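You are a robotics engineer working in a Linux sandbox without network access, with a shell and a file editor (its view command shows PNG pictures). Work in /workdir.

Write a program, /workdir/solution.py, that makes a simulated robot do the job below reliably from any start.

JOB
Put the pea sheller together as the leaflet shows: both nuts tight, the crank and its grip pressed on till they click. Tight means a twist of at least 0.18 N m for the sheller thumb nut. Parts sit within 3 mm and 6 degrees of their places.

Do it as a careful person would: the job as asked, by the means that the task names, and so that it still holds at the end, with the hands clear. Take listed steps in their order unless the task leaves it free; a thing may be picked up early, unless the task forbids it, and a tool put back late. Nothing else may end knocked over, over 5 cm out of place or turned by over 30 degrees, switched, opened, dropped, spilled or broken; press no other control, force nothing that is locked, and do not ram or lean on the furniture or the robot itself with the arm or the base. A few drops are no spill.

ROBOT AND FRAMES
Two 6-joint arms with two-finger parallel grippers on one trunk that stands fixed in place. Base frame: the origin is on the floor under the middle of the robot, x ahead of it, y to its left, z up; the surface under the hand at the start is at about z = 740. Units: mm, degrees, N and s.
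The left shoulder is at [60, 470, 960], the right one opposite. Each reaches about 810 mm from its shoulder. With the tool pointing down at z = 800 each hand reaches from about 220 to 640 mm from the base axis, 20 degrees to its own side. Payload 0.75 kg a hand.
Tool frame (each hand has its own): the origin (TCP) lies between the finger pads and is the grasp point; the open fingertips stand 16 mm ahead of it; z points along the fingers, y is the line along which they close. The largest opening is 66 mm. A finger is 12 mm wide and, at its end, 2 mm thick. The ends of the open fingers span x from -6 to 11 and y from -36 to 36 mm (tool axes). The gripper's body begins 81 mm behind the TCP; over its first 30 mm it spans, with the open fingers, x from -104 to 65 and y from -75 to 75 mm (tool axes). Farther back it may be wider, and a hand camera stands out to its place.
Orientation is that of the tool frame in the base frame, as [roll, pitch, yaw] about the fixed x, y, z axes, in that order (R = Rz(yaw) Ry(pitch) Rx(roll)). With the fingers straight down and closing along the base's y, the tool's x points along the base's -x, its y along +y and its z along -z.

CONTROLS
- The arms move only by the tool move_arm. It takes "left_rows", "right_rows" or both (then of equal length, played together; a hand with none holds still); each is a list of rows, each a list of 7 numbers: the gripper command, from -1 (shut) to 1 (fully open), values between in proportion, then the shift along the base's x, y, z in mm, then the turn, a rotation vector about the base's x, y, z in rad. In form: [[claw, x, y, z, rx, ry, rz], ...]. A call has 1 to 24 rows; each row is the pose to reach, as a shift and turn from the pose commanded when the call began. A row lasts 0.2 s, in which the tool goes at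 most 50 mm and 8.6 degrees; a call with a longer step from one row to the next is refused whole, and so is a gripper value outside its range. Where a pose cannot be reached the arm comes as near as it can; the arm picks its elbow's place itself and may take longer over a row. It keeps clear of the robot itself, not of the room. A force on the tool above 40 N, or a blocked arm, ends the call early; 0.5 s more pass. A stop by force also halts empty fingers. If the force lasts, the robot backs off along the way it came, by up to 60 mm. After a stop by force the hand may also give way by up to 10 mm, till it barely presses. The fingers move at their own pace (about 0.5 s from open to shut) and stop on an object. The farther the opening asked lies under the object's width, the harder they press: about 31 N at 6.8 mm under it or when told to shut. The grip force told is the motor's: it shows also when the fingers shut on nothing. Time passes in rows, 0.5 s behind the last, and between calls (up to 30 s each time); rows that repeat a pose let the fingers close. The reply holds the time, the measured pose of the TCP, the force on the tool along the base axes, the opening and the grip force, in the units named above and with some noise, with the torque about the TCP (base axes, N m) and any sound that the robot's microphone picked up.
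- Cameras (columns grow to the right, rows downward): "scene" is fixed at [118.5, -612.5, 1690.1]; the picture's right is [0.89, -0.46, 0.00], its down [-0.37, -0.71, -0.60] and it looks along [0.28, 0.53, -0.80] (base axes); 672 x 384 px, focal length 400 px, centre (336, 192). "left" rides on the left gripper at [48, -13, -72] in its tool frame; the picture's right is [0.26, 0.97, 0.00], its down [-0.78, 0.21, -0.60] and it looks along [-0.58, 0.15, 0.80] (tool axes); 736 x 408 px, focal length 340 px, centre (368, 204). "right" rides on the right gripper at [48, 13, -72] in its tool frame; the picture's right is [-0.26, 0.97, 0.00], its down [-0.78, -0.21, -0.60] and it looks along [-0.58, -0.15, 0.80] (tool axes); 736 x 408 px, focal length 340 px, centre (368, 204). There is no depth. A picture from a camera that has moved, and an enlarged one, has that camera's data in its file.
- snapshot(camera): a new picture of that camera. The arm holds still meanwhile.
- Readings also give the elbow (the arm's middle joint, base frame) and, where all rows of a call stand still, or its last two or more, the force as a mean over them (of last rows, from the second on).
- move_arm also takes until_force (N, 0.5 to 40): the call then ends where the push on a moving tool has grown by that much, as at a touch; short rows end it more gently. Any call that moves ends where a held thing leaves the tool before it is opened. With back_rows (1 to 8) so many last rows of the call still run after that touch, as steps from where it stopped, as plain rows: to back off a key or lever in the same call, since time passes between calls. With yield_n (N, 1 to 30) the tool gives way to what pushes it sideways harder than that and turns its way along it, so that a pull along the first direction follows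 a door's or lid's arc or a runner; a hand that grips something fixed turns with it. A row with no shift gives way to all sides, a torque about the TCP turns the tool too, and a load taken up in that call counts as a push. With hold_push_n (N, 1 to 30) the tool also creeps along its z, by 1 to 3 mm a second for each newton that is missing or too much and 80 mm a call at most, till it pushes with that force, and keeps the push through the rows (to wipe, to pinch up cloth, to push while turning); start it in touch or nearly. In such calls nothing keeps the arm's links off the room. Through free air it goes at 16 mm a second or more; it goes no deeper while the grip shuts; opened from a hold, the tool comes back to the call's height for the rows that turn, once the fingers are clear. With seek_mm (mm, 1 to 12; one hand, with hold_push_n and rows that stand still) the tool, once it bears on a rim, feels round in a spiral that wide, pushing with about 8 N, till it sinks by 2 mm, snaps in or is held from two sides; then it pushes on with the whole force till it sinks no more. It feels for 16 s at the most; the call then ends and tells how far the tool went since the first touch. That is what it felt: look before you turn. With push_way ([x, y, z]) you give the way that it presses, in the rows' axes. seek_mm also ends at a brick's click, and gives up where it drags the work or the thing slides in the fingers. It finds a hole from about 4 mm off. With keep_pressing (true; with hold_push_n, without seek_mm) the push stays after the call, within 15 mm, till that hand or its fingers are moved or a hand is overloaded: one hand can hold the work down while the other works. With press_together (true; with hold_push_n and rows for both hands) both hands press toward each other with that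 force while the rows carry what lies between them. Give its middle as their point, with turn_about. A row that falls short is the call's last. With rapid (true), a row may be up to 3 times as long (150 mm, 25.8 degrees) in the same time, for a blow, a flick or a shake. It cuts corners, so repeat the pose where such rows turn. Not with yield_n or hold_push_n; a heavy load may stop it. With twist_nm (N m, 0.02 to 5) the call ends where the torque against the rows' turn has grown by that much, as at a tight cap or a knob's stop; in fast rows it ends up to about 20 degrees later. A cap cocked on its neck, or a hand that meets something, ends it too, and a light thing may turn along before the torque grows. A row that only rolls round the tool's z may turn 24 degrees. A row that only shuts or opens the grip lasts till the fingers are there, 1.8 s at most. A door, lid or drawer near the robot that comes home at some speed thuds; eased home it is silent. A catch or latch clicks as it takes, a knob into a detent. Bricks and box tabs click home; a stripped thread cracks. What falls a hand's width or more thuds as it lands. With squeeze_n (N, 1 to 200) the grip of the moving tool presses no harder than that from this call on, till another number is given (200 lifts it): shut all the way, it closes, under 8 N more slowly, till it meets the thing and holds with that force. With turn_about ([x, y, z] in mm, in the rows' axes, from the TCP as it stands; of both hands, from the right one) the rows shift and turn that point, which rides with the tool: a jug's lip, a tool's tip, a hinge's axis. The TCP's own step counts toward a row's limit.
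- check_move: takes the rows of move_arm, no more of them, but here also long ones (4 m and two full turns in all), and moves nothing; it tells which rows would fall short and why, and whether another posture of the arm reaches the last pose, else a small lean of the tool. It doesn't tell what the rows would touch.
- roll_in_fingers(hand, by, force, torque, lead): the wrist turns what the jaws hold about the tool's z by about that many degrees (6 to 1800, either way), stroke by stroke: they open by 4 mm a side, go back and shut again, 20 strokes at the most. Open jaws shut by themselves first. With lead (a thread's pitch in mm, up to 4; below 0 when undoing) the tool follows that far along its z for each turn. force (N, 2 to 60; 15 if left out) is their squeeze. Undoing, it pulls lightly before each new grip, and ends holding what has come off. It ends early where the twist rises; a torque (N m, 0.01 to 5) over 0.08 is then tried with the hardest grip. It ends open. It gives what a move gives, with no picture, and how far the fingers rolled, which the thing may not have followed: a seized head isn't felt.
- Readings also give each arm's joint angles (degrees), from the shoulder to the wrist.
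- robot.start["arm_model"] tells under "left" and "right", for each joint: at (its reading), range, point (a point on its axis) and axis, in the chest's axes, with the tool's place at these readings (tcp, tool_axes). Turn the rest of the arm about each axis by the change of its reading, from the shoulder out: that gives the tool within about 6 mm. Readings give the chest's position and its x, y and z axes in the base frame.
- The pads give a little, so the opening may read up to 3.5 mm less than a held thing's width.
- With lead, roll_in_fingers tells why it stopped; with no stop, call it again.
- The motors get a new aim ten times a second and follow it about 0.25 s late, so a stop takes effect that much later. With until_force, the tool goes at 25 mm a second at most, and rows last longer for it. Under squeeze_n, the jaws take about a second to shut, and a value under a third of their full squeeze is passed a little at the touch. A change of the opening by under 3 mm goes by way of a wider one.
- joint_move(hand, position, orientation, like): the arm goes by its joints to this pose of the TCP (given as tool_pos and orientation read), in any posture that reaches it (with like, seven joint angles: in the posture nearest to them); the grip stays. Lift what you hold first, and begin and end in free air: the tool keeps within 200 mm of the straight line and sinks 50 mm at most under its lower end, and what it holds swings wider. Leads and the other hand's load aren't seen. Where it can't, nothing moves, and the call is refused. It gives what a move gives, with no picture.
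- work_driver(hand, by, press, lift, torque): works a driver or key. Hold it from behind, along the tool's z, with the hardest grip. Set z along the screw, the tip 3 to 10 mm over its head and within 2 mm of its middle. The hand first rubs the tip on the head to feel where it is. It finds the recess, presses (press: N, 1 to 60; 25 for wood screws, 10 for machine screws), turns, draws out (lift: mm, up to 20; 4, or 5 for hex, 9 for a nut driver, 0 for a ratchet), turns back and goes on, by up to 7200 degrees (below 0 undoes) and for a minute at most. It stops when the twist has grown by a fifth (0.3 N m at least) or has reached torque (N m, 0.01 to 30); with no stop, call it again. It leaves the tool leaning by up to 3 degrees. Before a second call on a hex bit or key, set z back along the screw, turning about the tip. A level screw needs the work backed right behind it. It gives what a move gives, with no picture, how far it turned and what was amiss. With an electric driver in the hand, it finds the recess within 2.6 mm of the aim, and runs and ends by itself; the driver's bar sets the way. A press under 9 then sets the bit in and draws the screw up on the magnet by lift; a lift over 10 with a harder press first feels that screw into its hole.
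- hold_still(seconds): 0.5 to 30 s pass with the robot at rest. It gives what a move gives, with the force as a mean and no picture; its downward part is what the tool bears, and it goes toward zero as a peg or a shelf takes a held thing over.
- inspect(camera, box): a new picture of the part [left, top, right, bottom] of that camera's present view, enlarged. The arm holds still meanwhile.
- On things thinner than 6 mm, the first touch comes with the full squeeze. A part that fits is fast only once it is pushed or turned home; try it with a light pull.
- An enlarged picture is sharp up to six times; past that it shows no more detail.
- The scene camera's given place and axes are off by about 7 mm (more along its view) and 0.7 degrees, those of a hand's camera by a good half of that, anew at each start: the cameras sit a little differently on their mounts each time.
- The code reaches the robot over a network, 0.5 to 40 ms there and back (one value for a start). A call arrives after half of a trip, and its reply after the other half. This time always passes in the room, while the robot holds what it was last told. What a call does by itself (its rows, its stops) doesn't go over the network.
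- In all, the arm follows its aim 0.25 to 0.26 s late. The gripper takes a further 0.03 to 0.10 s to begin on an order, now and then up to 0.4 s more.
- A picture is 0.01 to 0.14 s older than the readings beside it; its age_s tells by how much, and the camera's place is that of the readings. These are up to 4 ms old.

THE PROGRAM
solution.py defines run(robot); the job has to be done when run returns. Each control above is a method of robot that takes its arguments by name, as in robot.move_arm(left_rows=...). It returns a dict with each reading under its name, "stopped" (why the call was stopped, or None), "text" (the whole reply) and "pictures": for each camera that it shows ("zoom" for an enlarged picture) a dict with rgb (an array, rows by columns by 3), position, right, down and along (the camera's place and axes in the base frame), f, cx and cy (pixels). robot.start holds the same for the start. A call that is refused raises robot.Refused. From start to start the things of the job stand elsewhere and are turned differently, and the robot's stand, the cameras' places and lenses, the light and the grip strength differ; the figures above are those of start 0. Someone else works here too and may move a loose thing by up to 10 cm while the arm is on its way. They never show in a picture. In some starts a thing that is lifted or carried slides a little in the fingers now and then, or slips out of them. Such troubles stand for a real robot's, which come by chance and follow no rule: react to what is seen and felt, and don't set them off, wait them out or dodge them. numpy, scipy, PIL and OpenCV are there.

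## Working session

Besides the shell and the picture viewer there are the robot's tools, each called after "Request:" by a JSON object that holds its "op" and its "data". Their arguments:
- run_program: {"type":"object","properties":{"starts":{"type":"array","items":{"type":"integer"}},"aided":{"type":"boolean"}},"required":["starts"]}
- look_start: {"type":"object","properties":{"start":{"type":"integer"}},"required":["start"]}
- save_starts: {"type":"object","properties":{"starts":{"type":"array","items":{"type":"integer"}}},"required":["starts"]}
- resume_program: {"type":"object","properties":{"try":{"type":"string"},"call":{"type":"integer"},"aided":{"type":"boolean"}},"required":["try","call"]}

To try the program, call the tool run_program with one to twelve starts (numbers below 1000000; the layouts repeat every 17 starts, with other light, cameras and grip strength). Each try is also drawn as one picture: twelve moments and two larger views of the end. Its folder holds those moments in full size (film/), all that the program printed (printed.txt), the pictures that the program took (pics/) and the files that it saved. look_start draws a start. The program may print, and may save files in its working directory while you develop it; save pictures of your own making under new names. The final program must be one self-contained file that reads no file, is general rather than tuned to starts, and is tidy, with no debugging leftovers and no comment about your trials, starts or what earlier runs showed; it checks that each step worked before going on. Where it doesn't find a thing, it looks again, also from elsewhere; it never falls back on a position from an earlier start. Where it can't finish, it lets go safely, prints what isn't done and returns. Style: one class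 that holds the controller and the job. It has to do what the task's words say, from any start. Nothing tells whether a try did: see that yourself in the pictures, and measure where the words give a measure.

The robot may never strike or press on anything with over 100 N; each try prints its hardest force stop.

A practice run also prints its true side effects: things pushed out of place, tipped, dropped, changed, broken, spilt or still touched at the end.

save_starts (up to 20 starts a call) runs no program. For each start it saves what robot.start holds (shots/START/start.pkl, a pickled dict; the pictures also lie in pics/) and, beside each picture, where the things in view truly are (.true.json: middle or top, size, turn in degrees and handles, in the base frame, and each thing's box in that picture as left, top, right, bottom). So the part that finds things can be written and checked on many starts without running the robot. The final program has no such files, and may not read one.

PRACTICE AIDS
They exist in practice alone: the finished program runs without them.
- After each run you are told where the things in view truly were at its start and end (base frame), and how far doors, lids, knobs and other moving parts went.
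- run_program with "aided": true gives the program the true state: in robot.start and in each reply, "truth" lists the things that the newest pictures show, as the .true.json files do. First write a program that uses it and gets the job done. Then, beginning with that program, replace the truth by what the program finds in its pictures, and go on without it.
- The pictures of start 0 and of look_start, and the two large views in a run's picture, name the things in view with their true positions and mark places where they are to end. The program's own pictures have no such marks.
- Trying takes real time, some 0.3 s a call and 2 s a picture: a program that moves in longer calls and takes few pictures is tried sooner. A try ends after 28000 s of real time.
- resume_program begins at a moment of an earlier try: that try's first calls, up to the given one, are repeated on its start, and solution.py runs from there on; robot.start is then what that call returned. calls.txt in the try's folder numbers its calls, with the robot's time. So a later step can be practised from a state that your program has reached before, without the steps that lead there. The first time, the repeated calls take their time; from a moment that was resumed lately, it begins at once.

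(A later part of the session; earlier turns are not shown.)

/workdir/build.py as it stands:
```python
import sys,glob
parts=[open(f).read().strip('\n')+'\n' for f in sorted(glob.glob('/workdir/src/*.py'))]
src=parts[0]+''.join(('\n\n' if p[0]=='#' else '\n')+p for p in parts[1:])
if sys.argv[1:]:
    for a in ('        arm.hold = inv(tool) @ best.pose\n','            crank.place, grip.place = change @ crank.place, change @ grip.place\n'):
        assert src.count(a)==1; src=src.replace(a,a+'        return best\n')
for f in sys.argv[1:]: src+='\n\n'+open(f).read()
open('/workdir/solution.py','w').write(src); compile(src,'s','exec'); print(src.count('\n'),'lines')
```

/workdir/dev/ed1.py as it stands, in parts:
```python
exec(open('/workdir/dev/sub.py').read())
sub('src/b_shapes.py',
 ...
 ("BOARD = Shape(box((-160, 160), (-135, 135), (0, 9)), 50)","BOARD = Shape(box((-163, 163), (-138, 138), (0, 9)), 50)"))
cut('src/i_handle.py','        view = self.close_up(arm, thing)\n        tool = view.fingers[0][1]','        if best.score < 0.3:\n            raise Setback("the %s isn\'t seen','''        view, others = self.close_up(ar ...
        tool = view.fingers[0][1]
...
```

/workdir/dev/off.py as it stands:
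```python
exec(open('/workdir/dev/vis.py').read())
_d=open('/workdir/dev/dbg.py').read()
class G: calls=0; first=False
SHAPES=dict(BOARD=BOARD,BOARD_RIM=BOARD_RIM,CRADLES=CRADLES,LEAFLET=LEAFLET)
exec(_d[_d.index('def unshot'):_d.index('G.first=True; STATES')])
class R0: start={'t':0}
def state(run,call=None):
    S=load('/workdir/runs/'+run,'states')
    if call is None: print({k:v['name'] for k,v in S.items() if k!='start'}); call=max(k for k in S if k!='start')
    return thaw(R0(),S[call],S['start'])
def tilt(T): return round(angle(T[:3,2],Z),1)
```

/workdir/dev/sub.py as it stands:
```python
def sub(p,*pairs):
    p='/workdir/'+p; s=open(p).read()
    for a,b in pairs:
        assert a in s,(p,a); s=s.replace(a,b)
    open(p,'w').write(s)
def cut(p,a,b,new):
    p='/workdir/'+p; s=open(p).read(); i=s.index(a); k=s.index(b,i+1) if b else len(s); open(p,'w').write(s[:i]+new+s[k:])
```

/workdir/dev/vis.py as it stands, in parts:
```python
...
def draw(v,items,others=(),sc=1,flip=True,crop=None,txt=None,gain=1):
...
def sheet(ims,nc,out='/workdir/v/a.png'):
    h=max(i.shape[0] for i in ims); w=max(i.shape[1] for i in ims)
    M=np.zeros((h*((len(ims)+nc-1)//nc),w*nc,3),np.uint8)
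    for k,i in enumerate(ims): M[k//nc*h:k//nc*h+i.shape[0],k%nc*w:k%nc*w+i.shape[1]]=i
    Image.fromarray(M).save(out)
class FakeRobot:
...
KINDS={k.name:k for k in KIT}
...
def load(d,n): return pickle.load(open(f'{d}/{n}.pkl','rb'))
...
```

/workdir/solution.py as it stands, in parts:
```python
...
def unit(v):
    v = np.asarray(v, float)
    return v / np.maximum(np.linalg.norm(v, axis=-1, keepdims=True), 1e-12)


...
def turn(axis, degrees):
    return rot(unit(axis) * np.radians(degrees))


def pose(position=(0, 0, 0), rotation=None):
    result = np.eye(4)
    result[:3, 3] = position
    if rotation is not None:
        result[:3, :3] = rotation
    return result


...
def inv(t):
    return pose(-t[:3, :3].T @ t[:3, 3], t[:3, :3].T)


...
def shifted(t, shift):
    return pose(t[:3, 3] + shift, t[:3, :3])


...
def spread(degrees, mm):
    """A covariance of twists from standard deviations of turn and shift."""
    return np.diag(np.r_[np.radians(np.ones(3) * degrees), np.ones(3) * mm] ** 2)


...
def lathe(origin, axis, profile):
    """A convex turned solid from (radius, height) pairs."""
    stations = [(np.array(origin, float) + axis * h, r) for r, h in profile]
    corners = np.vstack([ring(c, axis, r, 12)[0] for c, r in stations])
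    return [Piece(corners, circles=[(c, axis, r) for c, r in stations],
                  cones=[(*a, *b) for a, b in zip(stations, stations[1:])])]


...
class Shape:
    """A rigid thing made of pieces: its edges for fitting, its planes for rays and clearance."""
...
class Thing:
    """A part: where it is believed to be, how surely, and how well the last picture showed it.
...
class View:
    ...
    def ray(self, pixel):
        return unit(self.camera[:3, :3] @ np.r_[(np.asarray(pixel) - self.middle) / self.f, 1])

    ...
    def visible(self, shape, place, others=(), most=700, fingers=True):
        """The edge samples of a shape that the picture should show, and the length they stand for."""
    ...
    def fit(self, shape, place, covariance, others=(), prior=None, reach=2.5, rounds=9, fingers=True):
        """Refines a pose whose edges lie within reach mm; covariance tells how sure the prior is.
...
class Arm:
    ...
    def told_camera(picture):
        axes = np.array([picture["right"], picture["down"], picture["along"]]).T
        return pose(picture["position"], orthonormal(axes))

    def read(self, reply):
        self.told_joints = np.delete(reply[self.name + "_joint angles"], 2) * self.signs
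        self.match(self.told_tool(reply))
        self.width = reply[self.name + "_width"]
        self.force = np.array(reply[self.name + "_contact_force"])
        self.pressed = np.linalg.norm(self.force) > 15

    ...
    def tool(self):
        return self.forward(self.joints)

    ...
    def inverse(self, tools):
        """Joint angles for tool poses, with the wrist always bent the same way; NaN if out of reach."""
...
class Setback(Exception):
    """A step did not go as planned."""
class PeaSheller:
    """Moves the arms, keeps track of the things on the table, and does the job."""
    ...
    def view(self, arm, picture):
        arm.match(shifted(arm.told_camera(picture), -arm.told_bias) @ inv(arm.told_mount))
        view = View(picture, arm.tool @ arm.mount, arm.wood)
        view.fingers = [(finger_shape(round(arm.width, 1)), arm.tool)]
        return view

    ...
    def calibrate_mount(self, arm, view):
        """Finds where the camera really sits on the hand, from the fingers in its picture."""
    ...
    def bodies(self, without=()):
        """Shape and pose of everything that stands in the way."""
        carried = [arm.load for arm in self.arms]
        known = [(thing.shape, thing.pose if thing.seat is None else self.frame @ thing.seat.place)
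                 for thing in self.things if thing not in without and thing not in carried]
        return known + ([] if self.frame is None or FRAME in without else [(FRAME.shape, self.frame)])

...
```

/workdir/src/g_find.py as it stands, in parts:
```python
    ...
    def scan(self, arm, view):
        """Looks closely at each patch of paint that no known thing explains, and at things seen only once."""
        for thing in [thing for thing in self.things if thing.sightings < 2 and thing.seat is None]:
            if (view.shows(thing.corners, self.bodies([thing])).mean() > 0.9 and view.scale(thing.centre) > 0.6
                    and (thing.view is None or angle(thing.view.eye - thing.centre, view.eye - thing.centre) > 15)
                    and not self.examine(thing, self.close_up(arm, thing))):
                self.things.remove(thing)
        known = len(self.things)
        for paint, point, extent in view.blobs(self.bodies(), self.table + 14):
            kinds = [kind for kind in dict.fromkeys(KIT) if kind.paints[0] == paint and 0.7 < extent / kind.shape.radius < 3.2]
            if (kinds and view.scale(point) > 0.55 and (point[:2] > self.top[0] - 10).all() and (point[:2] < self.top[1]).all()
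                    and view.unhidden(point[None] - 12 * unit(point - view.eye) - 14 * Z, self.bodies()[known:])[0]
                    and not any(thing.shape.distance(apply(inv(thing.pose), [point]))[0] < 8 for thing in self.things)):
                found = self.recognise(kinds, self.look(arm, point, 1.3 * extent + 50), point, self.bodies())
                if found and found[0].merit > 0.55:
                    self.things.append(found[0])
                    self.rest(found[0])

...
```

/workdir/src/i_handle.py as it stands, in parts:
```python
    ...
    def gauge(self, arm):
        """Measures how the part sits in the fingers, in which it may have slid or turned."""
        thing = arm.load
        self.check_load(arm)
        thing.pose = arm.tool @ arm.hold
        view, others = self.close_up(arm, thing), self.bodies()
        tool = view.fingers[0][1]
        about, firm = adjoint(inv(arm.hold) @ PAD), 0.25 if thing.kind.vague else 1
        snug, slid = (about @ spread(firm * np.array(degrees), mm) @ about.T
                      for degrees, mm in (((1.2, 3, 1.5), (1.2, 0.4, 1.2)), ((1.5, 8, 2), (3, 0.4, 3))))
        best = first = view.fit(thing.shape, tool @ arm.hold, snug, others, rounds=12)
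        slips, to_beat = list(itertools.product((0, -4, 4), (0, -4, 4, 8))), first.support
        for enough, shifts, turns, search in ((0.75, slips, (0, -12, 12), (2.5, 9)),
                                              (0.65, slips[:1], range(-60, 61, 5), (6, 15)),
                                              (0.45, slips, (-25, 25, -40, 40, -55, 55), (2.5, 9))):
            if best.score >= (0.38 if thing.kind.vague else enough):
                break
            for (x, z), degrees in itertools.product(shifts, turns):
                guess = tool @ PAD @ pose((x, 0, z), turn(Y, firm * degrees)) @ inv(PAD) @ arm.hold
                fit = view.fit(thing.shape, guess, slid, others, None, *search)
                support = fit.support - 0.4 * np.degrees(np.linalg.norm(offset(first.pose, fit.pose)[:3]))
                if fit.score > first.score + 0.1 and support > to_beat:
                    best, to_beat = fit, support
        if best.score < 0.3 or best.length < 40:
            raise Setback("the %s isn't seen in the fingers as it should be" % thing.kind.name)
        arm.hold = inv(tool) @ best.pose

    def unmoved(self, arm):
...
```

View /workdir/v/a.png

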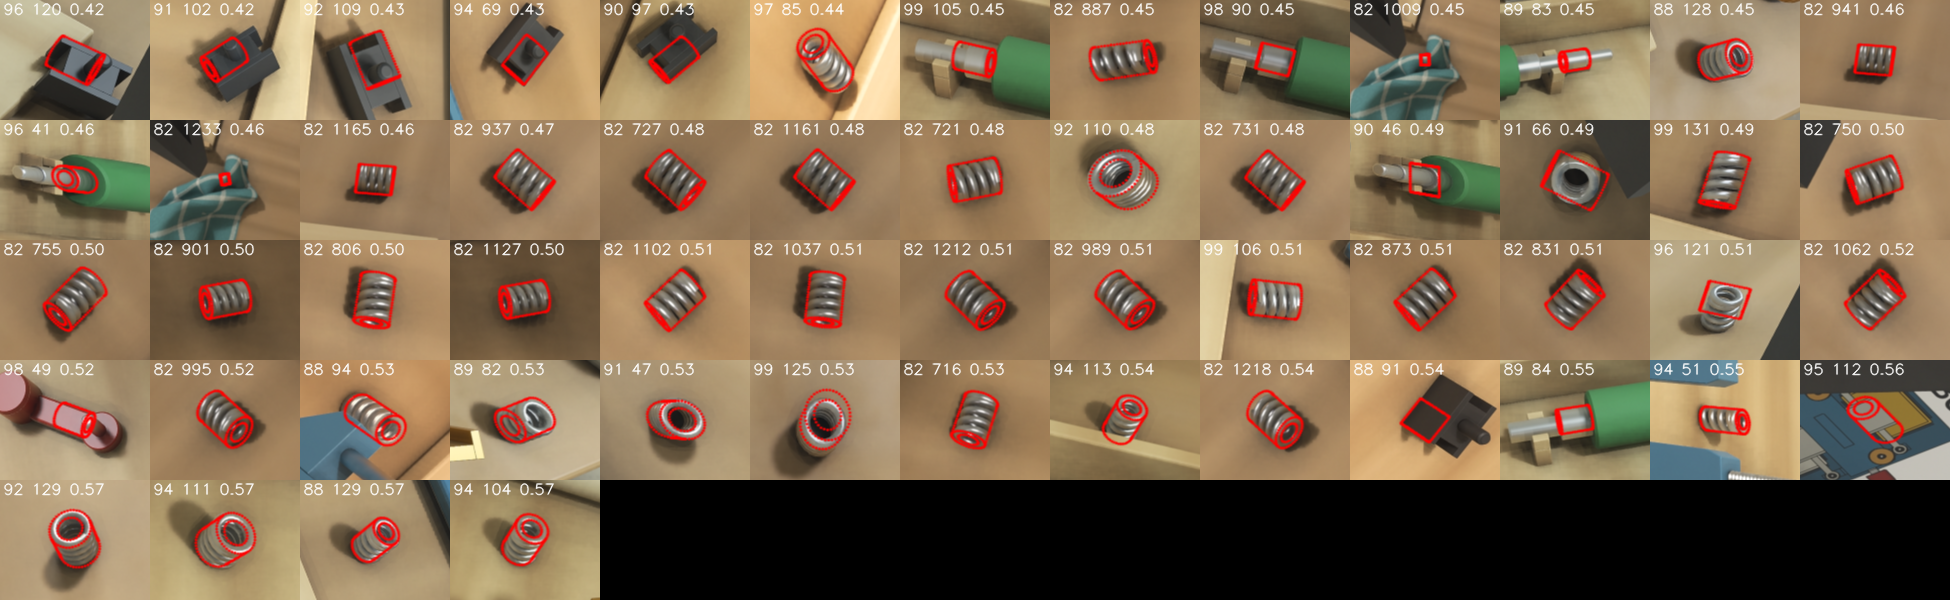

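```bash
cd /workdir && grep -n "vague=True" src/*.py; python3 - <<'EOF'
exec(open('/workdir/dev/sub.py').read())
sub('src/g_find.py',
('''        """Looks closely at each patch of paint that no known thing explains, and at things seen only once."""
''','''        """Looks closely at each patch of paint that no known thing explains, and at things seen only once.

        A spring's edges are vague, so less is asked of it once the table is mapped and its look-alikes are known."""
'''),
('''        known = len(self.things)
''','''        known, mapped = len(self.things), "leaflet" in self.furniture
'''),
('''                if found and found[0].merit > 0.55:
''','''                if found and found[0].merit > (0.47 if mapped and found[0].kind.vague else 0.55):
'''))
sub('src/i_handle.py',
('''        """Measures how the part sits in the fingers, in which it may have slid or turned."""
''','''        """Measures how the part sits in the fingers, in which it may have slid or turned.

        Where another thing hides the part, the last measurement stands."""
'''),
('''        if best.score < 0.3 or best.length < 40:
            raise Setback("the %s isn't seen in the fingers as it should be" % thing.kind.name)
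        arm.hold = inv(tool) @ best.pose
''','''        shown, whole = (view.visible(thing.shape, tool @ arm.hold, screens)[3] for screens in (others, ()))
        if best.score >= 0.3 and best.length >= 40:
            arm.hold = inv(tool) @ best.pose
        elif shown >= 0.8 * whole:
            raise Setback("the %s isn't seen in the fingers as it should be" % thing.kind.name)
'''))
EOF
python3 build.py && diff solution.py bak/final_1315.py; awk 'length>130' solution.py | wc -l; python3 -c "import solution" && cp solution.py bak/final_1430.py && rm -rf bak/src_1430 && cp -r src bak/src_1430
```

```text
src/b_shapes.py:197:              [((0, 0, 11), Y, 13.4, 0, ((3.5, 0, 10), (3.5, 0, 12.5), (3.5, 0, 14)))], reversible=True, vague=True)
2440 lines
1436,1438c1436
<         """Looks closely at each patch of paint that no known thing explains, and at things seen only once.
< 
<         A spring's edges are vague, so less is asked of it once the table is mapped and its look-alikes are known."""
---
>         """Looks closely at each patch of paint that no known thing explains, and at things seen only once."""
1444c1442
<         known, mapped = len(self.things), "leaflet" in self.furniture
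---
>         known = len(self.things)
1451c1449
<                 if found and found[0].merit > (0.47 if mapped and found[0].kind.vague else 0.55):
---
>                 if found and found[0].merit > 0.55:
1879,1881c1877
<         """Measures how the part sits in the fingers, in which it may have slid or turned.
< 
<         Where another thing hides the part, the last measurement stands."""
---
>         """Measures how the part sits in the fingers, in which it may have slid or turned."""
1903,1906c1899
<         shown, whole = (view.visible(thing.shape, tool @ arm.hold, screens)[3] for screens in (others, ()))
<         if best.score >= 0.3 and best.length >= 40:
<             arm.hold = inv(tool) @ best.pose
<         elif shown >= 0.8 * whole:
---
>         if best.score < 0.3 or best.length < 40:
1907a1901
>         arm.hold = inv(tool) @ best.pose
0
```

```bash
cd /workdir && python3 - <<'EOF'
exec(open('/workdir/dev/sub.py').read())
sub('src/i_handle.py',("        elif shown >= 0.8 * whole:\n","        elif shown >= min(0.8 * whole, 80):\n"))
EOF
python3 build.py && python3 -c "import solution" && cp solution.py bak/final_1430.py && rm -rf bak/src_1430 && cp -r src bak/src_1430
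cat > dev/t_82c.py <<'EOF'
exec(open('/workdir/dev/off.py').read())
def pic(f):
    p=json.load(open(f[:-4]+'.json')); p['rgb']=np.array(Image.open(f).convert('RGB')); return p
d='/workdir/runs/038_start82/pics/'
R=FakeRobot(99); j=PeaSheller(R); arm=j.arms[0]; SP=KINDS['spring']
R.start['pictures']['left']['rgb']=pic(d+'000_left.png')['rgb']; j.calibrate_mount(arm,j.view(arm,R.start['pictures']['left']))
def see(arm,*a):
    p=pic(d+F); arm.told_joints=arm.inverse(shifted(shifted(arm.told_camera(p),-arm.told_bias)@inv(arm.told_mount),arm.shoulder-arm.told_shoulder)); return j.view(arm,p)
j.close_up=see; arm.width=arm.pinched=12.5; F='680_zoom.png'; v=see(arm)
best=max((v.fit(SP.shape,arm.tool@pose((x,0,z),turn(Y,a))@pose(-SP.shape.centre),spread(5,2)) for x in (-3,0,3) for z in (8,11,14) for a in range(0,180,15)),key=lambda f:f.support)
arm.load=Thing(SP,best.pose,spread(1,1),None,1,1); j.things=[arm.load]; arm.hold=inv(arm.tool)@best.pose; j.gauge(arm); print('free',best.score,best.length,arm.hold[:3,3])
ims=[draw(v,[(SP.shape,best.pose)])]
F='684_zoom.png'; v=see(arm)
px=lambda u,w: v.size-np.array([u,w])*v.size[0]/400
top,foot=[v.eye+v.ray(px(*q))*k for q,k in (((190,82),66),((163,188),60))]
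stud=Shape(lathe(foot,unit(top-foot),[(2.9,0),(2.9,np.linalg.norm(top-foot))]),1.0); j.bodies=lambda *a:[(stud,pose())]
print([v.visible(SP.shape,arm.tool@arm.hold,o)[3] for o in (j.bodies(),())]); j.gauge(arm); print('hidden',arm.hold[:3,3])
sheet(ims+[draw(v,[(SP.shape,arm.tool@arm.hold),(stud,pose())])],2)
EOF
python3 dev/t_82c.py
```

```text
2440 lines
free 0.5337806856937926 83.5 [-4.42 -0.47 10.6 ]
[np.float64(48.0), np.float64(60.0)]
hidden [-5.12 -0.89 11.25]
```

View /workdir/v/a.png

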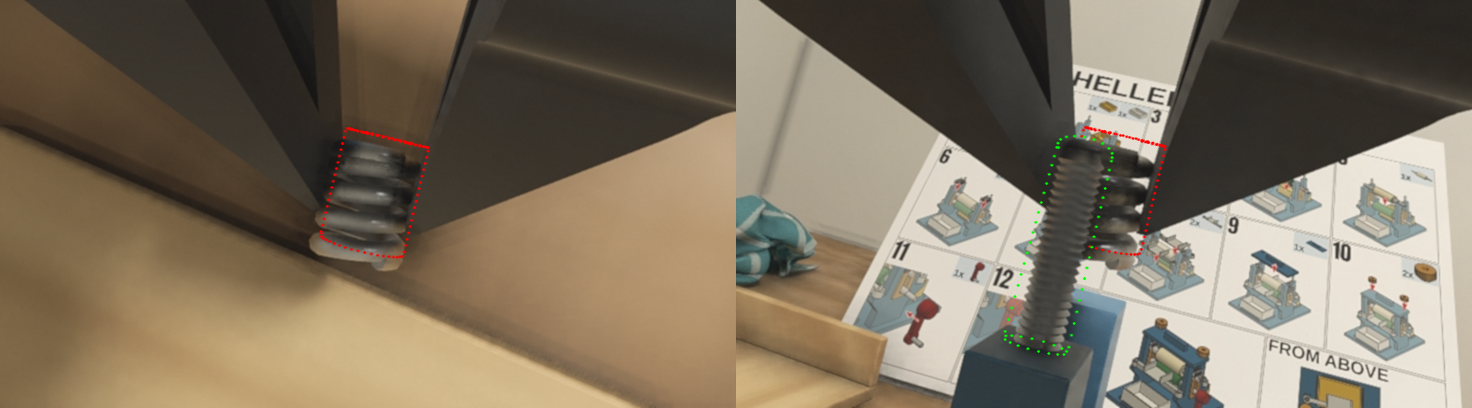

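```bash
cd /workdir && sed -i 's/min(0.8 \* whole, 80)/min(0.9 * whole, 80)/' src/i_handle.py && python3 build.py && python3 -c "import solution" && cp solution.py bak/final_1430.py && rm -rf bak/src_1430 && cp -r src bak/src_1430 && grep -n "whole, 80" solution.py; ls runs | sed 's/.*start//' | sort -n | uniq | tail -8 | tr '\n' ' '; df -h /workdir | tail -1
```

```text
2440 lines
1906:        elif shown >= min(0.9 * whole, 80):
93 94 95 96 97 98 99 100 /dev/vda        252G   17G   65G  20% /
```

Request:
{"op": "run_program", "data": {"starts": [82,101,102,103,104,105,106,110,114,115,116,117]}}

```text
start 82: the program ran to its end; ended at 1698 s after 1214 calls; force stops 0; side effects: none; picture: runs/039_start82/film.png
truly, at the start (base frame, mm): sheller frame middle [512.0, 165.0, 822.0], turned 149.0 degrees; bronze bearing fork middle [407.0, 629.0, 764.0], turned 135.0 degrees; black pressure block middle [315.0, 348.0, 752.0], turned 103.0 degrees; roller spring middle [465.0, 318.0, 747.0], turned -171.0 degrees; tin pod guide middle [545.0, -80.0, 763.0], turned -90.0 degrees; bronze bearing fork middle [340.0, 213.0, 764.0], turned 121.0 degrees; black pressure block middle [470.0, 443.0, 761.0], turned -82.0 degrees; roller spring middle [333.0, 302.0, 749.0], turned 75.0 degrees; tin pod guide middle [615.0, -80.0, 763.0], turned -90.0 degrees; white pea catcher middle [362.0, -57.0, 764.0], turned -42.0 degrees; yellow hull catcher middle [468.0, -55.0, 764.0], turned -90.0 degrees; green drive roller middle [615.0, 478.0, 766.0], turned 178.0 degrees; cream top roller middle [550.0, 490.0, 766.0], turned -169.0 degrees; blue bridge plate middle [530.0, -285.0, 759.0], turned -66.0 degrees; sheller thumb nut middle [330.0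, 562.0, 752.0], turned 64.0 degrees; sheller thumb nut middle [343.0, 430.0, 757.0], turned -2.0 degrees
truly, at the end (base frame, mm): sheller frame middle [385.0, 92.0, 822.0], turned 96.0 degrees; black pressure block middle [392.0, 31.0, 861.0], turned 96.0 degrees; tin pod guide middle [427.0, 97.0, 824.0], turned 96.0 degrees; bronze bearing fork middle [392.0, 30.0, 824.0], turned 96.0 degrees; tin pod guide middle [344.0, 87.0, 824.0], turned -84.0 degrees; white pea catcher middle [449.0, 99.0, 767.0], turned -84.0 degrees; yellow hull catcher middle [321.0, 86.0, 767.0], turned -84.0 degrees; blue bridge plate middle [383.0, 92.0, 893.0], turned 96.0 degrees; sheller thumb nut middle [358.0, 152.0, 897.0], turned 100.0 degrees; sheller thumb nut middle [372.0, 29.0, 897.0], turned 41.0 degrees; sheller crank middle [377.0, 187.0, 788.0], turned 6.0 degrees; black crank grip middle [377.0, 201.0, 761.0], turned -174.0 degrees; sheller roller board middle [498.0, 470.0, 759.0], turned -90.0 degrees
setback: as it is held, the pod guide can't be set down there
setback: the arm was stopped: stopped in row 9 (right hand): the held thing left the tool; the commanded pose is now the measured one
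The pea sheller is put together.

start 101: the program ran to its end; ended at 1391 s after 978 calls; force stops 0; side effects: none; picture: runs/039_start101/film.png
truly, at the start (base frame, mm): sheller frame middle [501.0, -26.0, 822.0], turned -93.0 degrees; bronze bearing fork middle [304.0, 264.0, 773.0], turned -1.0 degrees; black pressure block middle [303.0, 441.0, 752.0], turned 138.0 degrees; roller spring middle [382.0, 350.0, 758.0], turned -180.0 degrees; tin pod guide middle [569.0, -472.0, 763.0], turned -75.0 degrees; bronze bearing fork middle [482.0, 157.0, 773.0], turned 92.0 degrees; black pressure block middle [414.0, 313.0, 761.0], turned 88.0 degrees; roller spring middle [424.0, 101.0, 749.0], turned -174.0 degrees; tin pod guide middle [565.0, -280.0, 763.0], turned -90.0 degrees; white pea catcher middle [307.0, -40.0, 755.0], turned -112.0 degrees; yellow hull catcher middle [457.0, -415.0, 764.0], turned -31.0 degrees; green drive roller middle [565.0, 278.0, 766.0], turned 163.0 degrees; cream top roller middle [500.0, 290.0, 766.0], turned 121.0 degrees; blue bridge plate middle [528.0, -155.0, 752.0], turned -2.0 degrees; sheller thumb nut middle [656.0, 273.0, 748.0], turned -147.0 degrees; sheller thumb nut middle [351.0, 98.0, 748.0], turned -139.0 degrees
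truly, at the end (base frame, mm): sheller frame middle [345.0, 40.0, 822.0], turned -91.0 degrees; bronze bearing fork middle [344.0, -22.0, 824.0], turned 89.0 degrees; tin pod guide middle [386.0, 39.0, 824.0], turned -91.0 degrees; tin pod guide middle [302.0, 40.0, 824.0], turned -91.0 degrees; white pea catcher middle [281.0, 41.0, 767.0], turned -91.0 degrees; yellow hull catcher middle [408.0, 40.0, 767.0], turned -90.0 degrees; green drive roller middle [345.0, 29.0, 813.0], turned 0.0 degrees; cream top roller middle [345.0, 41.0, 843.0], turned 179.0 degrees; blue bridge plate middle [346.0, 39.0, 893.0], turned -91.0 degrees; sheller thumb nut middle [364.0, -23.0, 897.0], turned 78.0 degrees; sheller thumb nut middle [365.0, 101.0, 897.0], turned -149.0 degrees; sheller crank middle [344.0, -55.0, 788.0], turned 175.0 degrees; black crank grip middle [344.0, -69.0, 761.0], turned 179.0 degrees; sheller guide board middle [450.0, -330.0, 759.0], turned -90.0 degrees; sheller roller board middle [449.0, 270.0, 759.0], turned -90.0 degrees
setback: the yellow hull catcher has moved
setback: the yellow hull catcher isn't where it was
The pea sheller is put together.

start 102: the program ran to its end; ended at 1463 s after 1042 calls; force stops 0; side effects: none; picture: runs/039_start102/film.png
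truly, at the start (base frame, mm): sheller frame middle [366.0, 42.0, 822.0], turned 86.0 degrees; bronze bearing fork middle [443.0, 428.0, 773.0], turned -78.0 degrees; black pressure block middle [278.0, 320.0, 757.0], turned 76.0 degrees; roller spring middle [336.0, 244.0, 758.0], turned 102.0 degrees; tin pod guide middle [513.0, -118.0, 754.0], turned 3.0 degrees; bronze bearing fork middle [374.0, 163.0, 764.0], turned -1.0 degrees; black pressure block middle [519.0, 229.0, 761.0], turned -68.0 degrees; roller spring middle [349.0, 510.0, 749.0], turned -177.0 degrees; tin pod guide middle [565.0, -230.0, 763.0], turned -90.0 degrees; white pea catcher middle [319.0, -194.0, 764.0], turned 77.0 degrees; yellow hull catcher middle [557.0, 61.0, 755.0], turned 71.0 degrees; green drive roller middle [565.0, 328.0, 766.0], turned -176.0 degrees; cream top roller middle [500.0, 340.0, 766.0], turned -167.0 degrees; blue bridge plate middle [475.0, -442.0, 759.0], turned 62.0 degrees; sheller thumb nut middle [494.0, 170.0, 753.0], turned -76.0 degrees; sheller thumb nut middle [469.0, 234.0, 757.0], turned -173.0 degrees
truly, at the end (base frame, mm): sheller frame middle [349.0, 25.0, 822.0], turned 91.0 degrees; bronze bearing fork middle [349.0, 88.0, 824.0], turned 90.0 degrees; black pressure block middle [349.0, 87.0, 861.0], turned -89.0 degrees; tin pod guide middle [391.0, 25.0, 824.0], turned -89.0 degrees; bronze bearing fork middle [350.0, -37.0, 824.0], turned 91.0 degrees; black pressure block middle [349.0, -37.0, 861.0], turned -89.0 degrees; roller spring middle [348.0, 88.0, 872.0], turned 36.0 degrees; tin pod guide middle [307.0, 25.0, 824.0], turned -90.0 degrees; white pea catcher middle [413.0, 27.0, 767.0], turned 91.0 degrees; yellow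 hull catcher middle [285.0, 24.0, 767.0], turned -89.0 degrees; green drive roller middle [349.0, 37.0, 813.0], turned -179.0 degrees; cream top roller middle [349.0, 25.0, 843.0], turned -180.0 degrees; blue bridge plate middle [347.0, 24.0, 893.0], turned 91.0 degrees; sheller thumb nut middle [328.0, 87.0, 897.0], turned -117.0 degrees; sheller thumb nut middle [330.0, -37.0, 897.0], turned -137.0 degrees; sheller crank middle [349.0, 121.0, 788.0], turned -1.0 degrees
The pea sheller is put together.

start 103: the program ran to its end; ended at 1252 s after 893 calls; force stops 0; side effects: none; picture: runs/039_start103/film.png
truly, at the start (base frame, mm): sheller frame middle [465.0, 137.0, 822.0], turned -75.0 degrees; bronze bearing fork middle [317.0, 511.0, 773.0], turned 15.0 degrees; black pressure block middle [495.0, 296.0, 761.0], turned 162.0 degrees; roller spring middle [288.0, 637.0, 749.0], turned -60.0 degrees; tin pod guide middle [495.0, -130.0, 763.0], turned -90.0 degrees; bronze bearing fork middle [275.0, 527.0, 764.0], turned 174.0 degrees; black pressure block middle [382.0, 330.0, 761.0], turned -171.0 degrees; roller spring middle [372.0, 399.0, 758.0], turned 140.0 degrees; tin pod guide middle [565.0, -130.0, 763.0], turned -90.0 degrees; white pea catcher middle [307.0, -169.0, 764.0], turned 80.0 degrees; yellow hull catcher middle [304.0, -62.0, 764.0], turned 172.0 degrees; green drive roller middle [565.0, 428.0, 766.0], turned -160.0 degrees; cream top roller middle [500.0, 440.0, 766.0], turned 129.0 degrees; blue bridge plate middle [480.0, -308.0, 761.0], turned 153.0 degrees; sheller thumb nut middle [447.0, 487.0, 757.0], turned -25.0 degrees; sheller thumb nut middle [689.0, 390.0, 748.0], turned -142.0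 degrees
truly, at the end (base frame, mm): sheller frame middle [383.0, 121.0, 822.0], turned -81.0 degrees; black pressure block middle [393.0, 60.0, 861.0], turned 100.0 degrees; tin pod guide middle [342.0, 114.0, 824.0], turned -81.0 degrees; bronze bearing fork middle [394.0, 60.0, 824.0], turned -80.0 degrees; tin pod guide middle [424.0, 128.0, 824.0], turned -81.0 degrees; white pea catcher middle [319.0, 111.0, 767.0], turned 99.0 degrees; yellow hull catcher middle [447.0, 130.0, 767.0], turned 99.0 degrees; green drive roller middle [385.0, 111.0, 813.0], turned 10.0 degrees; cream top roller middle [383.0, 122.0, 843.0], turned -170.0 degrees; blue bridge plate middle [385.0, 122.0, 893.0], turned -81.0 degrees; sheller thumb nut middle [393.0, 185.0, 897.0], turned -146.0 degrees; sheller thumb nut middle [413.0, 63.0, 897.0], turned 68.0 degrees; sheller crank middle [400.0, 28.0, 788.0], turned 10.0 degrees; black crank grip middle [402.0, 14.0, 761.0], turned -170.0 degrees; sheller roller board middle [448.0, 420.0, 759.0], turned -90.0 degrees; sheller guide board middle [450.0, -180.0, 759.0], turned -90.0 degrees
setback: the arm was stopped: stopped in row 18 (right hand): the held thing left the tool; the commanded pose is now the measured one
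The pea sheller is put together.

start 104: the program ran to its end; ended at 1349 s after 940 calls; force stops 0; side effects: none; picture: runs/039_start104/film.png
truly, at the start (base frame, mm): sheller frame middle [554.0, 0.0, 822.0], turned -83.0 degrees; bronze bearing fork middle [392.0, 92.0, 764.0], turned 129.0 degrees; black pressure block middle [450.0, 418.0, 757.0], turned 129.0 degrees; roller spring middle [378.0, 420.0, 749.0], turned -97.0 degrees; tin pod guide middle [545.0, -280.0, 763.0], turned -90.0 degrees; bronze bearing fork middle [502.0, 423.0, 764.0], turned 65.0 degrees; black pressure block middle [344.0, 315.0, 761.0], turned -55.0 degrees; roller spring middle [353.0, -21.0, 749.0], turned -40.0 degrees; tin pod guide middle [616.0, -267.0, 763.0], turned -86.0 degrees; white pea catcher middle [343.0, -309.0, 764.0], turned -3.0 degrees; yellow hull catcher middle [468.0, -255.0, 764.0], turned -90.0 degrees; green drive roller middle [615.0, 278.0, 766.0], turned -174.0 degrees; cream top roller middle [550.0, 290.0, 766.0], turned -164.0 degrees; blue bridge plate middle [438.0, -482.0, 758.0], turned -178.0 degrees; sheller thumb nut middle [391.0, 178.0, 757.0], turned 119.0 degrees; sheller thumb nut middle [583.0, 394.0, 757.0], turned 169.0 degrees
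truly, at the end (base frame, mm): sheller frame middle [380.0, -5.0, 822.0], turned -90.0 degrees; bronze bearing fork middle [380.0, 58.0, 824.0], turned -90.0 degrees; black pressure block middle [380.0, -66.0, 861.0], turned -90.0 degrees; tin pod guide middle [338.0, -5.0, 824.0], turned -90.0 degrees; bronze bearing fork middle [381.0, -66.0, 824.0], turned -90.0 degrees; tin pod guide middle [422.0, -4.0, 824.0], turned -90.0 degrees; white pea catcher middle [317.0, -3.0, 767.0], turned 90.0 degrees; yellow hull catcher middle [443.0, -4.0, 767.0], turned -90.0 degrees; green drive roller middle [381.0, -15.0, 813.0], turned -180.0 degrees; cream top roller middle [380.0, -3.0, 843.0], turned -180.0 degrees; blue bridge plate middle [381.0, -5.0, 893.0], turned -90.0 degrees; sheller thumb nut middle [400.0, 57.0, 897.0], turned 143.0 degrees; sheller thumb nut middle [400.0, -67.0, 897.0], turned 24.0 degrees; sheller crank middle [380.0, -99.0, 788.0], turned 180.0 degrees; black crank grip middle [379.0, -114.0, 761.0], turned 0.0 degrees; sheller guide board middle [500.0, -330.0, 759.0], turned -90.0 degrees
The pea sheller is put together.

start 105: the program ran to its end; ended at 1730 s after 1184 calls; force stops 0; side effects: none; picture: runs/039_start105/film.png
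truly, at the start (base frame, mm): sheller frame middle [535.0, 75.0, 822.0], turned -90.0 degrees; bronze bearing fork middle [565.0, 185.0, 755.0], turned 4.0 degrees; black pressure block middle [426.0, 338.0, 761.0], turned -77.0 degrees; roller spring middle [326.0, 208.0, 749.0], turned -88.0 degrees; tin pod guide middle [362.0, -71.0, 761.0], turned 85.0 degrees; bronze bearing fork middle [677.0, 385.0, 764.0], turned 162.0 degrees; black pressure block middle [316.0, 289.0, 752.0], turned -154.0 degrees; roller spring middle [469.0, 197.0, 749.0], turned -142.0 degrees; tin pod guide middle [597.0, -334.0, 763.0], turned -90.0 degrees; white pea catcher middle [346.0, -385.0, 762.0], turned 124.0 degrees; yellow hull catcher middle [468.0, -155.0, 764.0], turned -90.0 degrees; green drive roller middle [615.0, 378.0, 766.0], turned 180.0 degrees; cream top roller middle [550.0, 390.0, 766.0], turned -180.0 degrees; blue bridge plate middle [457.0, -363.0, 761.0], turned 77.0 degrees; sheller thumb nut middle [350.0, 160.0, 748.0], turned -27.0 degrees; sheller thumb nut middle [348.0, 104.0, 748.0], turned 61.0 degrees
truly, at the end (base frame, mm): sheller frame middle [384.0, 114.0, 822.0], turned -91.0 degrees; black pressure block middle [383.0, 52.0, 861.0], turned -91.0 degrees; tin pod guide middle [342.0, 114.0, 824.0], turned 89.0 degrees; bronze bearing fork middle [384.0, 52.0, 824.0], turned 89.0 degrees; tin pod guide middle [426.0, 113.0, 824.0], turned 89.0 degrees; white pea catcher middle [320.0, 115.0, 767.0], turned -91.0 degrees; yellow hull catcher middle [449.0, 113.0, 767.0], turned 89.0 degrees; green drive roller middle [385.0, 103.0, 813.0], turned 179.0 degrees; cream top roller middle [384.0, 115.0, 843.0], turned 179.0 degrees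; blue bridge plate middle [385.0, 113.0, 893.0], turned -91.0 degrees; sheller thumb nut middle [403.0, 51.0, 897.0], turned -160.0 degrees; sheller thumb nut middle [405.0, 175.0, 897.0], turned -55.0 degrees; sheller crank middle [384.0, 19.0, 788.0], turned 0.0 degrees; black crank grip middle [384.0, 4.0, 761.0], turned 179.0 degrees; sheller roller board middle [499.0, 370.0, 759.0], turned -90.0 degrees; sheller guide board middle [500.0, -230.0, 759.0], turned -90.0 degrees
setback: as it is held, the yellow hull catcher can't be set down there
setback: the bearing fork has left the fingers
setback: the arm was stopped: stopped in row 7 (right hand): the held thing left the tool; the commanded pose is now the measured one
The pea sheller is put together.

start 106: the program ran to its end; ended at 1403 s after 1011 calls; force stops 0; side effects: none; picture: runs/039_start106/film.png
truly, at the start (base frame, mm): sheller frame middle [496.0, 60.0, 822.0], turned -97.0 degrees; bronze bearing fork middle [363.0, 479.0, 764.0], turned 116.0 degrees; black pressure block middle [535.0, 464.0, 758.0], turned -25.0 degrees; roller spring middle [270.0, 139.0, 749.0], turned 92.0 degrees; tin pod guide middle [454.0, -180.0, 763.0], turned 136.0 degrees; bronze bearing fork middle [269.0, 209.0, 768.0], turned 77.0 degrees; black pressure block middle [337.0, 393.0, 761.0], turned 31.0 degrees; roller spring middle [306.0, 443.0, 758.0], turned -125.0 degrees; tin pod guide middle [565.0, -230.0, 763.0], turned -90.0 degrees; white pea catcher middle [319.0, 67.0, 755.0], turned -155.0 degrees; yellow hull catcher middle [318.0, -360.0, 764.0], turned 101.0 degrees; green drive roller middle [565.0, 328.0, 766.0], turned 175.0 degrees; cream top roller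 middle [500.0, 340.0, 766.0], turned -175.0 degrees; blue bridge plate middle [491.0, -463.0, 758.0], turned -59.0 degrees; sheller thumb nut middle [363.0, 230.0, 757.0], turned -144.0 degrees; sheller crank middle [434.0, -302.0, 763.0], turned -41.0 degrees
truly, at the end (base frame, mm): sheller frame middle [356.0, 95.0, 822.0], turned -91.0 degrees; bronze bearing fork middle [355.0, 33.0, 824.0], turned 89.0 degrees; black pressure block middle [354.0, 33.0, 861.0], turned -91.0 degrees; tin pod guide middle [313.0, 96.0, 824.0], turned 88.0 degrees; tin pod guide middle [397.0, 93.0, 824.0], turned -91.0 degrees; white pea catcher middle [292.0, 97.0, 767.0], turned 89.0 degrees; yellow hull catcher middle [419.0, 93.0, 767.0], turned -92.0 degrees; green drive roller middle [356.0, 84.0, 813.0], turned -1.0 degrees; cream top roller middle [356.0, 95.0, 843.0], turned -1.0 degrees; blue bridge plate middle [356.0, 95.0, 893.0], turned -92.0 degrees; sheller thumb nut middle [377.0, 156.0, 897.0], turned -144.0 degrees; sheller thumb nut middle [374.0, 32.0, 897.0], turned 43.0 degrees; sheller crank middle [355.0, 0.0, 788.0], turned -1.0 degrees; black crank grip middle [356.0, -14.0, 761.0], turned 179.0 degrees; sheller roller board middle [448.0, 320.0, 759.0], turned -90.0 degrees; sheller guide board middle [450.0, -280.0, 759.0], turned -90.0 degrees
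setback: the white pea catcher has moved
setback: the white pea catcher isn't where it was
The pea sheller is put together.

start 110: the program ran to its end; ended at 1604 s after 1174 calls; force stops 0; side effects: none; picture: runs/039_start110/film.png
truly, at the start (base frame, mm): sheller frame middle [445.0, -29.0, 822.0], turned -89.0 degrees; bronze bearing fork middle [348.0, 84.0, 764.0], turned -158.0 degrees; black pressure block middle [736.0, 279.0, 752.0], turned -151.0 degrees; roller spring middle [596.0, 120.0, 747.0], turned 4.0 degrees; tin pod guide middle [519.0, -521.0, 754.0], turned -9.0 degrees; bronze bearing fork middle [586.0, 443.0, 750.0], turned 61.0 degrees; black pressure block middle [494.0, 123.0, 757.0], turned -22.0 degrees; tin pod guide middle [523.0, -147.0, 754.0], turned 179.0 degrees; white pea catcher middle [358.0, -255.0, 764.0], turned 176.0 degrees; yellow hull catcher middle [463.0, -247.0, 764.0], turned -90.0 degrees; green drive roller middle [615.0, 278.0, 766.0], turned -179.0 degrees; cream top roller middle [550.0, 290.0, 766.0], turned -169.0 degrees; blue bridge plate middle [376.0, -415.0, 761.0], turned -86.0 degrees; sheller thumb nut middle [469.0, 285.0, 757.0], turned -46.0 degrees; sheller thumb nut middle [668.0, 90.0, 748.0], turned 5.0 degrees; sheller crank middle [367.0, -168.0, 760.0], turned 57.0 degrees
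truly, at the end (base frame, mm): sheller frame middle [378.0, 1.0, 822.0], turned -92.0 degrees; tin pod guide middle [420.0, 1.0, 824.0], turned -92.0 degrees; bronze bearing fork middle [376.0, -61.0, 824.0], turned 89.0 degrees; tin pod guide middle [336.0, 3.0, 824.0], turned 88.0 degrees; white pea catcher middle [313.0, 3.0, 767.0], turned -91.0 degrees; yellow hull catcher middle [441.0, 0.0, 767.0], turned -92.0 degrees; green drive roller middle [378.0, -9.0, 813.0], turned -1.0 degrees; blue bridge plate middle [378.0, 1.0, 893.0], turned -92.0 degrees; sheller thumb nut middle [399.0, 63.0, 897.0], turned -164.0 degrees; sheller thumb nut middle [396.0, -61.0, 897.0], turned -10.0 degrees; sheller crank middle [376.0, -93.0, 788.0], turned -1.0 degrees; black crank grip middle [376.0, -108.0, 761.0], turned 179.0 degrees; sheller guide board middle [495.0, -322.0, 759.0], turned -90.0 degrees; sheller roller board middle [499.0, 270.0, 759.0], turned -90.0 degrees
setback: the spring isn't seen in the fingers as it should be
setback: the arm was stopped: stopped in row 11 (left hand): the held thing left the tool; the commanded pose is now the measured one
setback: the bridge has left the fingers
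The pea sheller is put together.

start 114: the program ran to its end; ended at 1565 s after 1053 calls; force stops 0; side effects: none; picture: runs/039_start114/film.png
truly, at the start (base frame, mm): sheller frame middle [485.0, 25.0, 822.0], turned -90.0 degrees; bronze bearing fork middle [481.0, 239.0, 773.0], turned 118.0 degrees; black pressure block middle [289.0, 460.0, 758.0], turned -140.0 degrees; roller spring middle [351.0, 162.0, 747.0], turned 180.0 degrees; tin pod guide middle [360.0, -373.0, 763.0], turned -78.0 degrees; bronze bearing fork middle [322.0, 529.0, 764.0], turned 140.0 degrees; black pressure block middle [545.0, 528.0, 752.0], turned -104.0 degrees; roller spring middle [282.0, 82.0, 749.0], turned -76.0 degrees; tin pod guide middle [564.0, -164.0, 763.0], turned -71.0 degrees; white pea catcher middle [327.0, -91.0, 755.0], turned -71.0 degrees; yellow hull catcher middle [312.0, -223.0, 764.0], turned 161.0 degrees; green drive roller middle [551.0, 336.0, 766.0], turned 150.0 degrees; cream top roller middle [486.0, 345.0, 766.0], turned 126.0 degrees; blue bridge plate middle [537.0, -369.0, 761.0], turned 113.0 degrees; sheller thumb nut middle [287.0, 200.0, 757.0], turned -157.0 degrees; sheller thumb nut middle [419.0, 201.0, 757.0], turned -90.0 degrees
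truly, at the end (base frame, mm): sheller frame middle [347.0, 91.0, 822.0], turned -91.0 degrees; bronze bearing fork middle [347.0, 153.0, 824.0], turned -91.0 degrees; tin pod guide middle [389.0, 90.0, 824.0], turned 89.0 degrees; bronze bearing fork middle [346.0, 29.0, 824.0], turned -91.0 degrees; black pressure block middle [346.0, 29.0, 861.0], turned -91.0 degrees; roller spring middle [345.0, 29.0, 872.0], turned 56.0 degrees; tin pod guide middle [305.0, 92.0, 824.0], turned -91.0 degrees; white pea catcher middle [282.0, 93.0, 767.0], turned -91.0 degrees; yellow hull catcher middle [412.0, 89.0, 767.0], turned -91.0 degrees; green drive roller middle [347.0, 79.0, 813.0], turned 0.0 degrees; cream top roller middle [346.0, 92.0, 843.0], turned 179.0 degrees; blue bridge plate middle [348.0, 91.0, 893.0], turned -91.0 degrees; sheller thumb nut middle [366.0, 29.0, 897.0], turned -158.0 degrees; sheller thumb nut middle [367.0, 153.0, 897.0], turned 126.0 degrees; sheller crank middle [345.0, -5.0, 788.0], turned 179.0 degrees; black crank grip middle [344.0, -19.0, 761.0], turned 0.0 degrees
The pea sheller is put together.

start 115: the program ran to its end; ended at 1835 s after 1243 calls; force stops 0; side effects: none; picture: runs/039_start115/film.png
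truly, at the start (base frame, mm): sheller frame middle [552.0, 16.0, 822.0], turned -96.0 degrees; bronze bearing fork middle [402.0, 485.0, 750.0], turned -36.0 degrees; black pressure block middle [325.0, 358.0, 756.0], turned 157.0 degrees; roller spring middle [333.0, 49.0, 749.0], turned 153.0 degrees; tin pod guide middle [545.0, -230.0, 763.0], turned -90.0 degrees; bronze bearing fork middle [594.0, 159.0, 764.0], turned 94.0 degrees; black pressure block middle [431.0, 138.0, 752.0], turned -19.0 degrees; roller spring middle [585.0, 208.0, 758.0], turned -122.0 degrees; tin pod guide middle [615.0, -230.0, 763.0], turned -90.0 degrees; white pea catcher middle [329.0, -172.0, 762.0], turned -99.0 degrees; yellow hull catcher middle [435.0, -142.0, 764.0], turned 51.0 degrees; green drive roller middle [615.0, 328.0, 766.0], turned 174.0 degrees; cream top roller middle [550.0, 340.0, 766.0], turned -174.0 degrees; blue bridge plate middle [562.0, -371.0, 761.0], turned 0.0 degrees; sheller thumb nut middle [430.0, 233.0, 757.0], turned -43.0 degrees; sheller thumb nut middle [457.0, 330.0, 757.0], turned 133.0 degrees
truly, at the end (base frame, mm): sheller frame middle [380.0, 94.0, 822.0], turned -92.0 degrees; bronze bearing fork middle [378.0, 32.0, 824.0], turned 88.0 degrees; black pressure block middle [378.0, 32.0, 861.0], turned -92.0 degrees; tin pod guide middle [338.0, 95.0, 824.0], turned -92.0 degrees; tin pod guide middle [422.0, 92.0, 824.0], turned 88.0 degrees; white pea catcher middle [315.0, 96.0, 767.0], turned -92.0 degrees; yellow hull catcher middle [445.0, 91.0, 767.0], turned 88.0 degrees; green drive roller middle [380.0, 83.0, 813.0], turned -2.0 degrees; cream top roller middle [381.0, 94.0, 843.0], turned -2.0 degrees; blue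 bridge plate middle [382.0, 95.0, 893.0], turned -92.0 degrees; sheller thumb nut middle [402.0, 155.0, 897.0], turned -10.0 degrees; sheller thumb nut middle [398.0, 31.0, 897.0], turned 102.0 degrees; sheller crank middle [378.0, -1.0, 788.0], turned -1.0 degrees; black crank grip middle [378.0, -15.0, 761.0], turned -2.0 degrees; sheller roller board middle [497.0, 320.0, 759.0], turned -90.0 degrees; sheller guide board middle [500.0, -280.0, 759.0], turned -90.0 degrees
setback: the pressure block isn't where it was
setback: the fingers met something on the way to the pressure block
setback: the spring won't go into its seat
setback: the spring has moved
The pea sheller is put together.

start 116: the program ran to its end; ended at 1570 s after 1111 calls; force stops 0; side effects: none; picture: runs/039_start116/film.png
truly, at the start (base frame, mm): sheller frame middle [512.0, 165.0, 822.0], turned 149.0 degrees; bronze bearing fork middle [408.0, 629.0, 764.0], turned 135.0 degrees; black pressure block middle [315.0, 348.0, 752.0], turned 103.0 degrees; roller spring middle [465.0, 317.0, 747.0], turned -171.0 degrees; tin pod guide middle [545.0, -80.0, 763.0], turned -90.0 degrees; bronze bearing fork middle [340.0, 213.0, 764.0], turned 121.0 degrees; black pressure block middle [470.0, 443.0, 761.0], turned -82.0 degrees; roller spring middle [333.0, 302.0, 749.0], turned 75.0 degrees; tin pod guide middle [615.0, -80.0, 763.0], turned -90.0 degrees; white pea catcher middle [362.0, -57.0, 764.0], turned -42.0 degrees; yellow hull catcher middle [468.0, -55.0, 764.0], turned -90.0 degrees; green drive roller middle [615.0, 478.0, 766.0], turned 178.0 degrees; cream top roller middle [550.0, 490.0, 766.0], turned -169.0 degrees; blue bridge plate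 middle [529.0, -286.0, 759.0], turned -66.0 degrees; sheller thumb nut middle [330.0, 562.0, 752.0], turned 64.0 degrees; sheller thumb nut middle [343.0, 430.0, 757.0], turned -2.0 degrees
truly, at the end (base frame, mm): sheller frame middle [385.0, 94.0, 822.0], turned 95.0 degrees; tin pod guide middle [427.0, 98.0, 824.0], turned -85.0 degrees; tin pod guide middle [343.0, 91.0, 824.0], turned -85.0 degrees; white pea catcher middle [450.0, 98.0, 767.0], turned -85.0 degrees; yellow hull catcher middle [322.0, 89.0, 767.0], turned -85.0 degrees; blue bridge plate middle [384.0, 94.0, 893.0], turned 95.0 degrees; sheller thumb nut middle [360.0, 154.0, 897.0], turned 62.0 degrees; sheller thumb nut middle [370.0, 30.0, 897.0], turned 13.0 degrees; sheller crank middle [379.0, 188.0, 788.0], turned 4.0 degrees; black crank grip middle [380.0, 203.0, 761.0], turned 5.0 degrees; sheller roller board middle [499.0, 470.0, 759.0], turned -90.0 degrees
setback: the arm was stopped: stopped in row 14 (left hand): the held thing left the tool; the commanded pose is now the measured one
setback: the arm was stopped: stopped in row 14 (left hand): the held thing left the tool; the commanded pose is now the measured one
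setback: the bearing fork has left the fingers
setback: the crank has left the fingers
The pea sheller is put together.

start 117: the program ran to its end; ended at 1229 s after 865 calls; force stops 0; side effects: none; picture: runs/039_start117/film.png
truly, at the start (base frame, mm): sheller frame middle [368.0, 166.0, 822.0], turned -87.0 degrees; bronze bearing fork middle [265.0, 502.0, 764.0], turned 178.0 degrees; black pressure block middle [406.0, 412.0, 761.0], turned -5.0 degrees; roller spring middle [382.0, 519.0, 758.0], turned -119.0 degrees; tin pod guide middle [567.0, 119.0, 754.0], turned 126.0 degrees; bronze bearing fork middle [578.0, 600.0, 764.0], turned -149.0 degrees; black pressure block middle [291.0, 639.0, 752.0], turned -7.0 degrees; roller spring middle [631.0, 450.0, 749.0], turned 3.0 degrees; tin pod guide middle [565.0, -130.0, 763.0], turned -90.0 degrees; white pea catcher middle [319.0, 4.0, 755.0], turned -9.0 degrees; yellow hull catcher middle [418.0, -105.0, 764.0], turned -90.0 degrees; green drive roller middle [565.0, 428.0, 766.0], turned 172.0 degrees; cream top roller middle [500.0, 440.0, 766.0], turned 128.0 degrees; blue bridge plate middle [466.0, -369.0, 757.0], turned -118.0 degrees; sheller thumb nut middle [268.0, 443.0, 748.0], turned -40.0 degrees; sheller thumb nut middle [478.0, 312.0, 757.0], turned 60.0 degrees
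truly, at the end (base frame, mm): sheller frame middle [368.0, 166.0, 822.0], turned -87.0 degrees; bronze bearing fork middle [365.0, 229.0, 824.0], turned -87.0 degrees; tin pod guide middle [326.0, 163.0, 824.0], turned 93.0 degrees; bronze bearing fork middle [371.0, 105.0, 824.0], turned 93.0 degrees; black pressure block middle [371.0, 105.0, 861.0], turned -87.0 degrees; tin pod guide middle [409.0, 168.0, 824.0], turned -87.0 degrees; white pea catcher middle [304.0, 162.0, 767.0], turned -87.0 degrees; yellow hull catcher middle [432.0, 168.0, 767.0], turned 93.0 degrees; green drive roller middle [369.0, 155.0, 813.0], turned 3.0 degrees; cream top roller middle [367.0, 167.0, 843.0], turned -177.0 degrees; blue bridge plate middle [370.0, 167.0, 893.0], turned -87.0 degrees; sheller thumb nut middle [391.0, 105.0, 897.0], turned 161.0 degrees; sheller thumb nut middle [385.0, 229.0, 897.0], turned 47.0 degrees; sheller crank middle [374.0, 72.0, 788.0], turned 4.0 degrees; black crank grip middle [375.0, 57.0, 761.0], turned 3.0 degrees; sheller roller board middle [449.0, 420.0, 759.0], turned -90.0 degrees
The pea sheller is put together.
```

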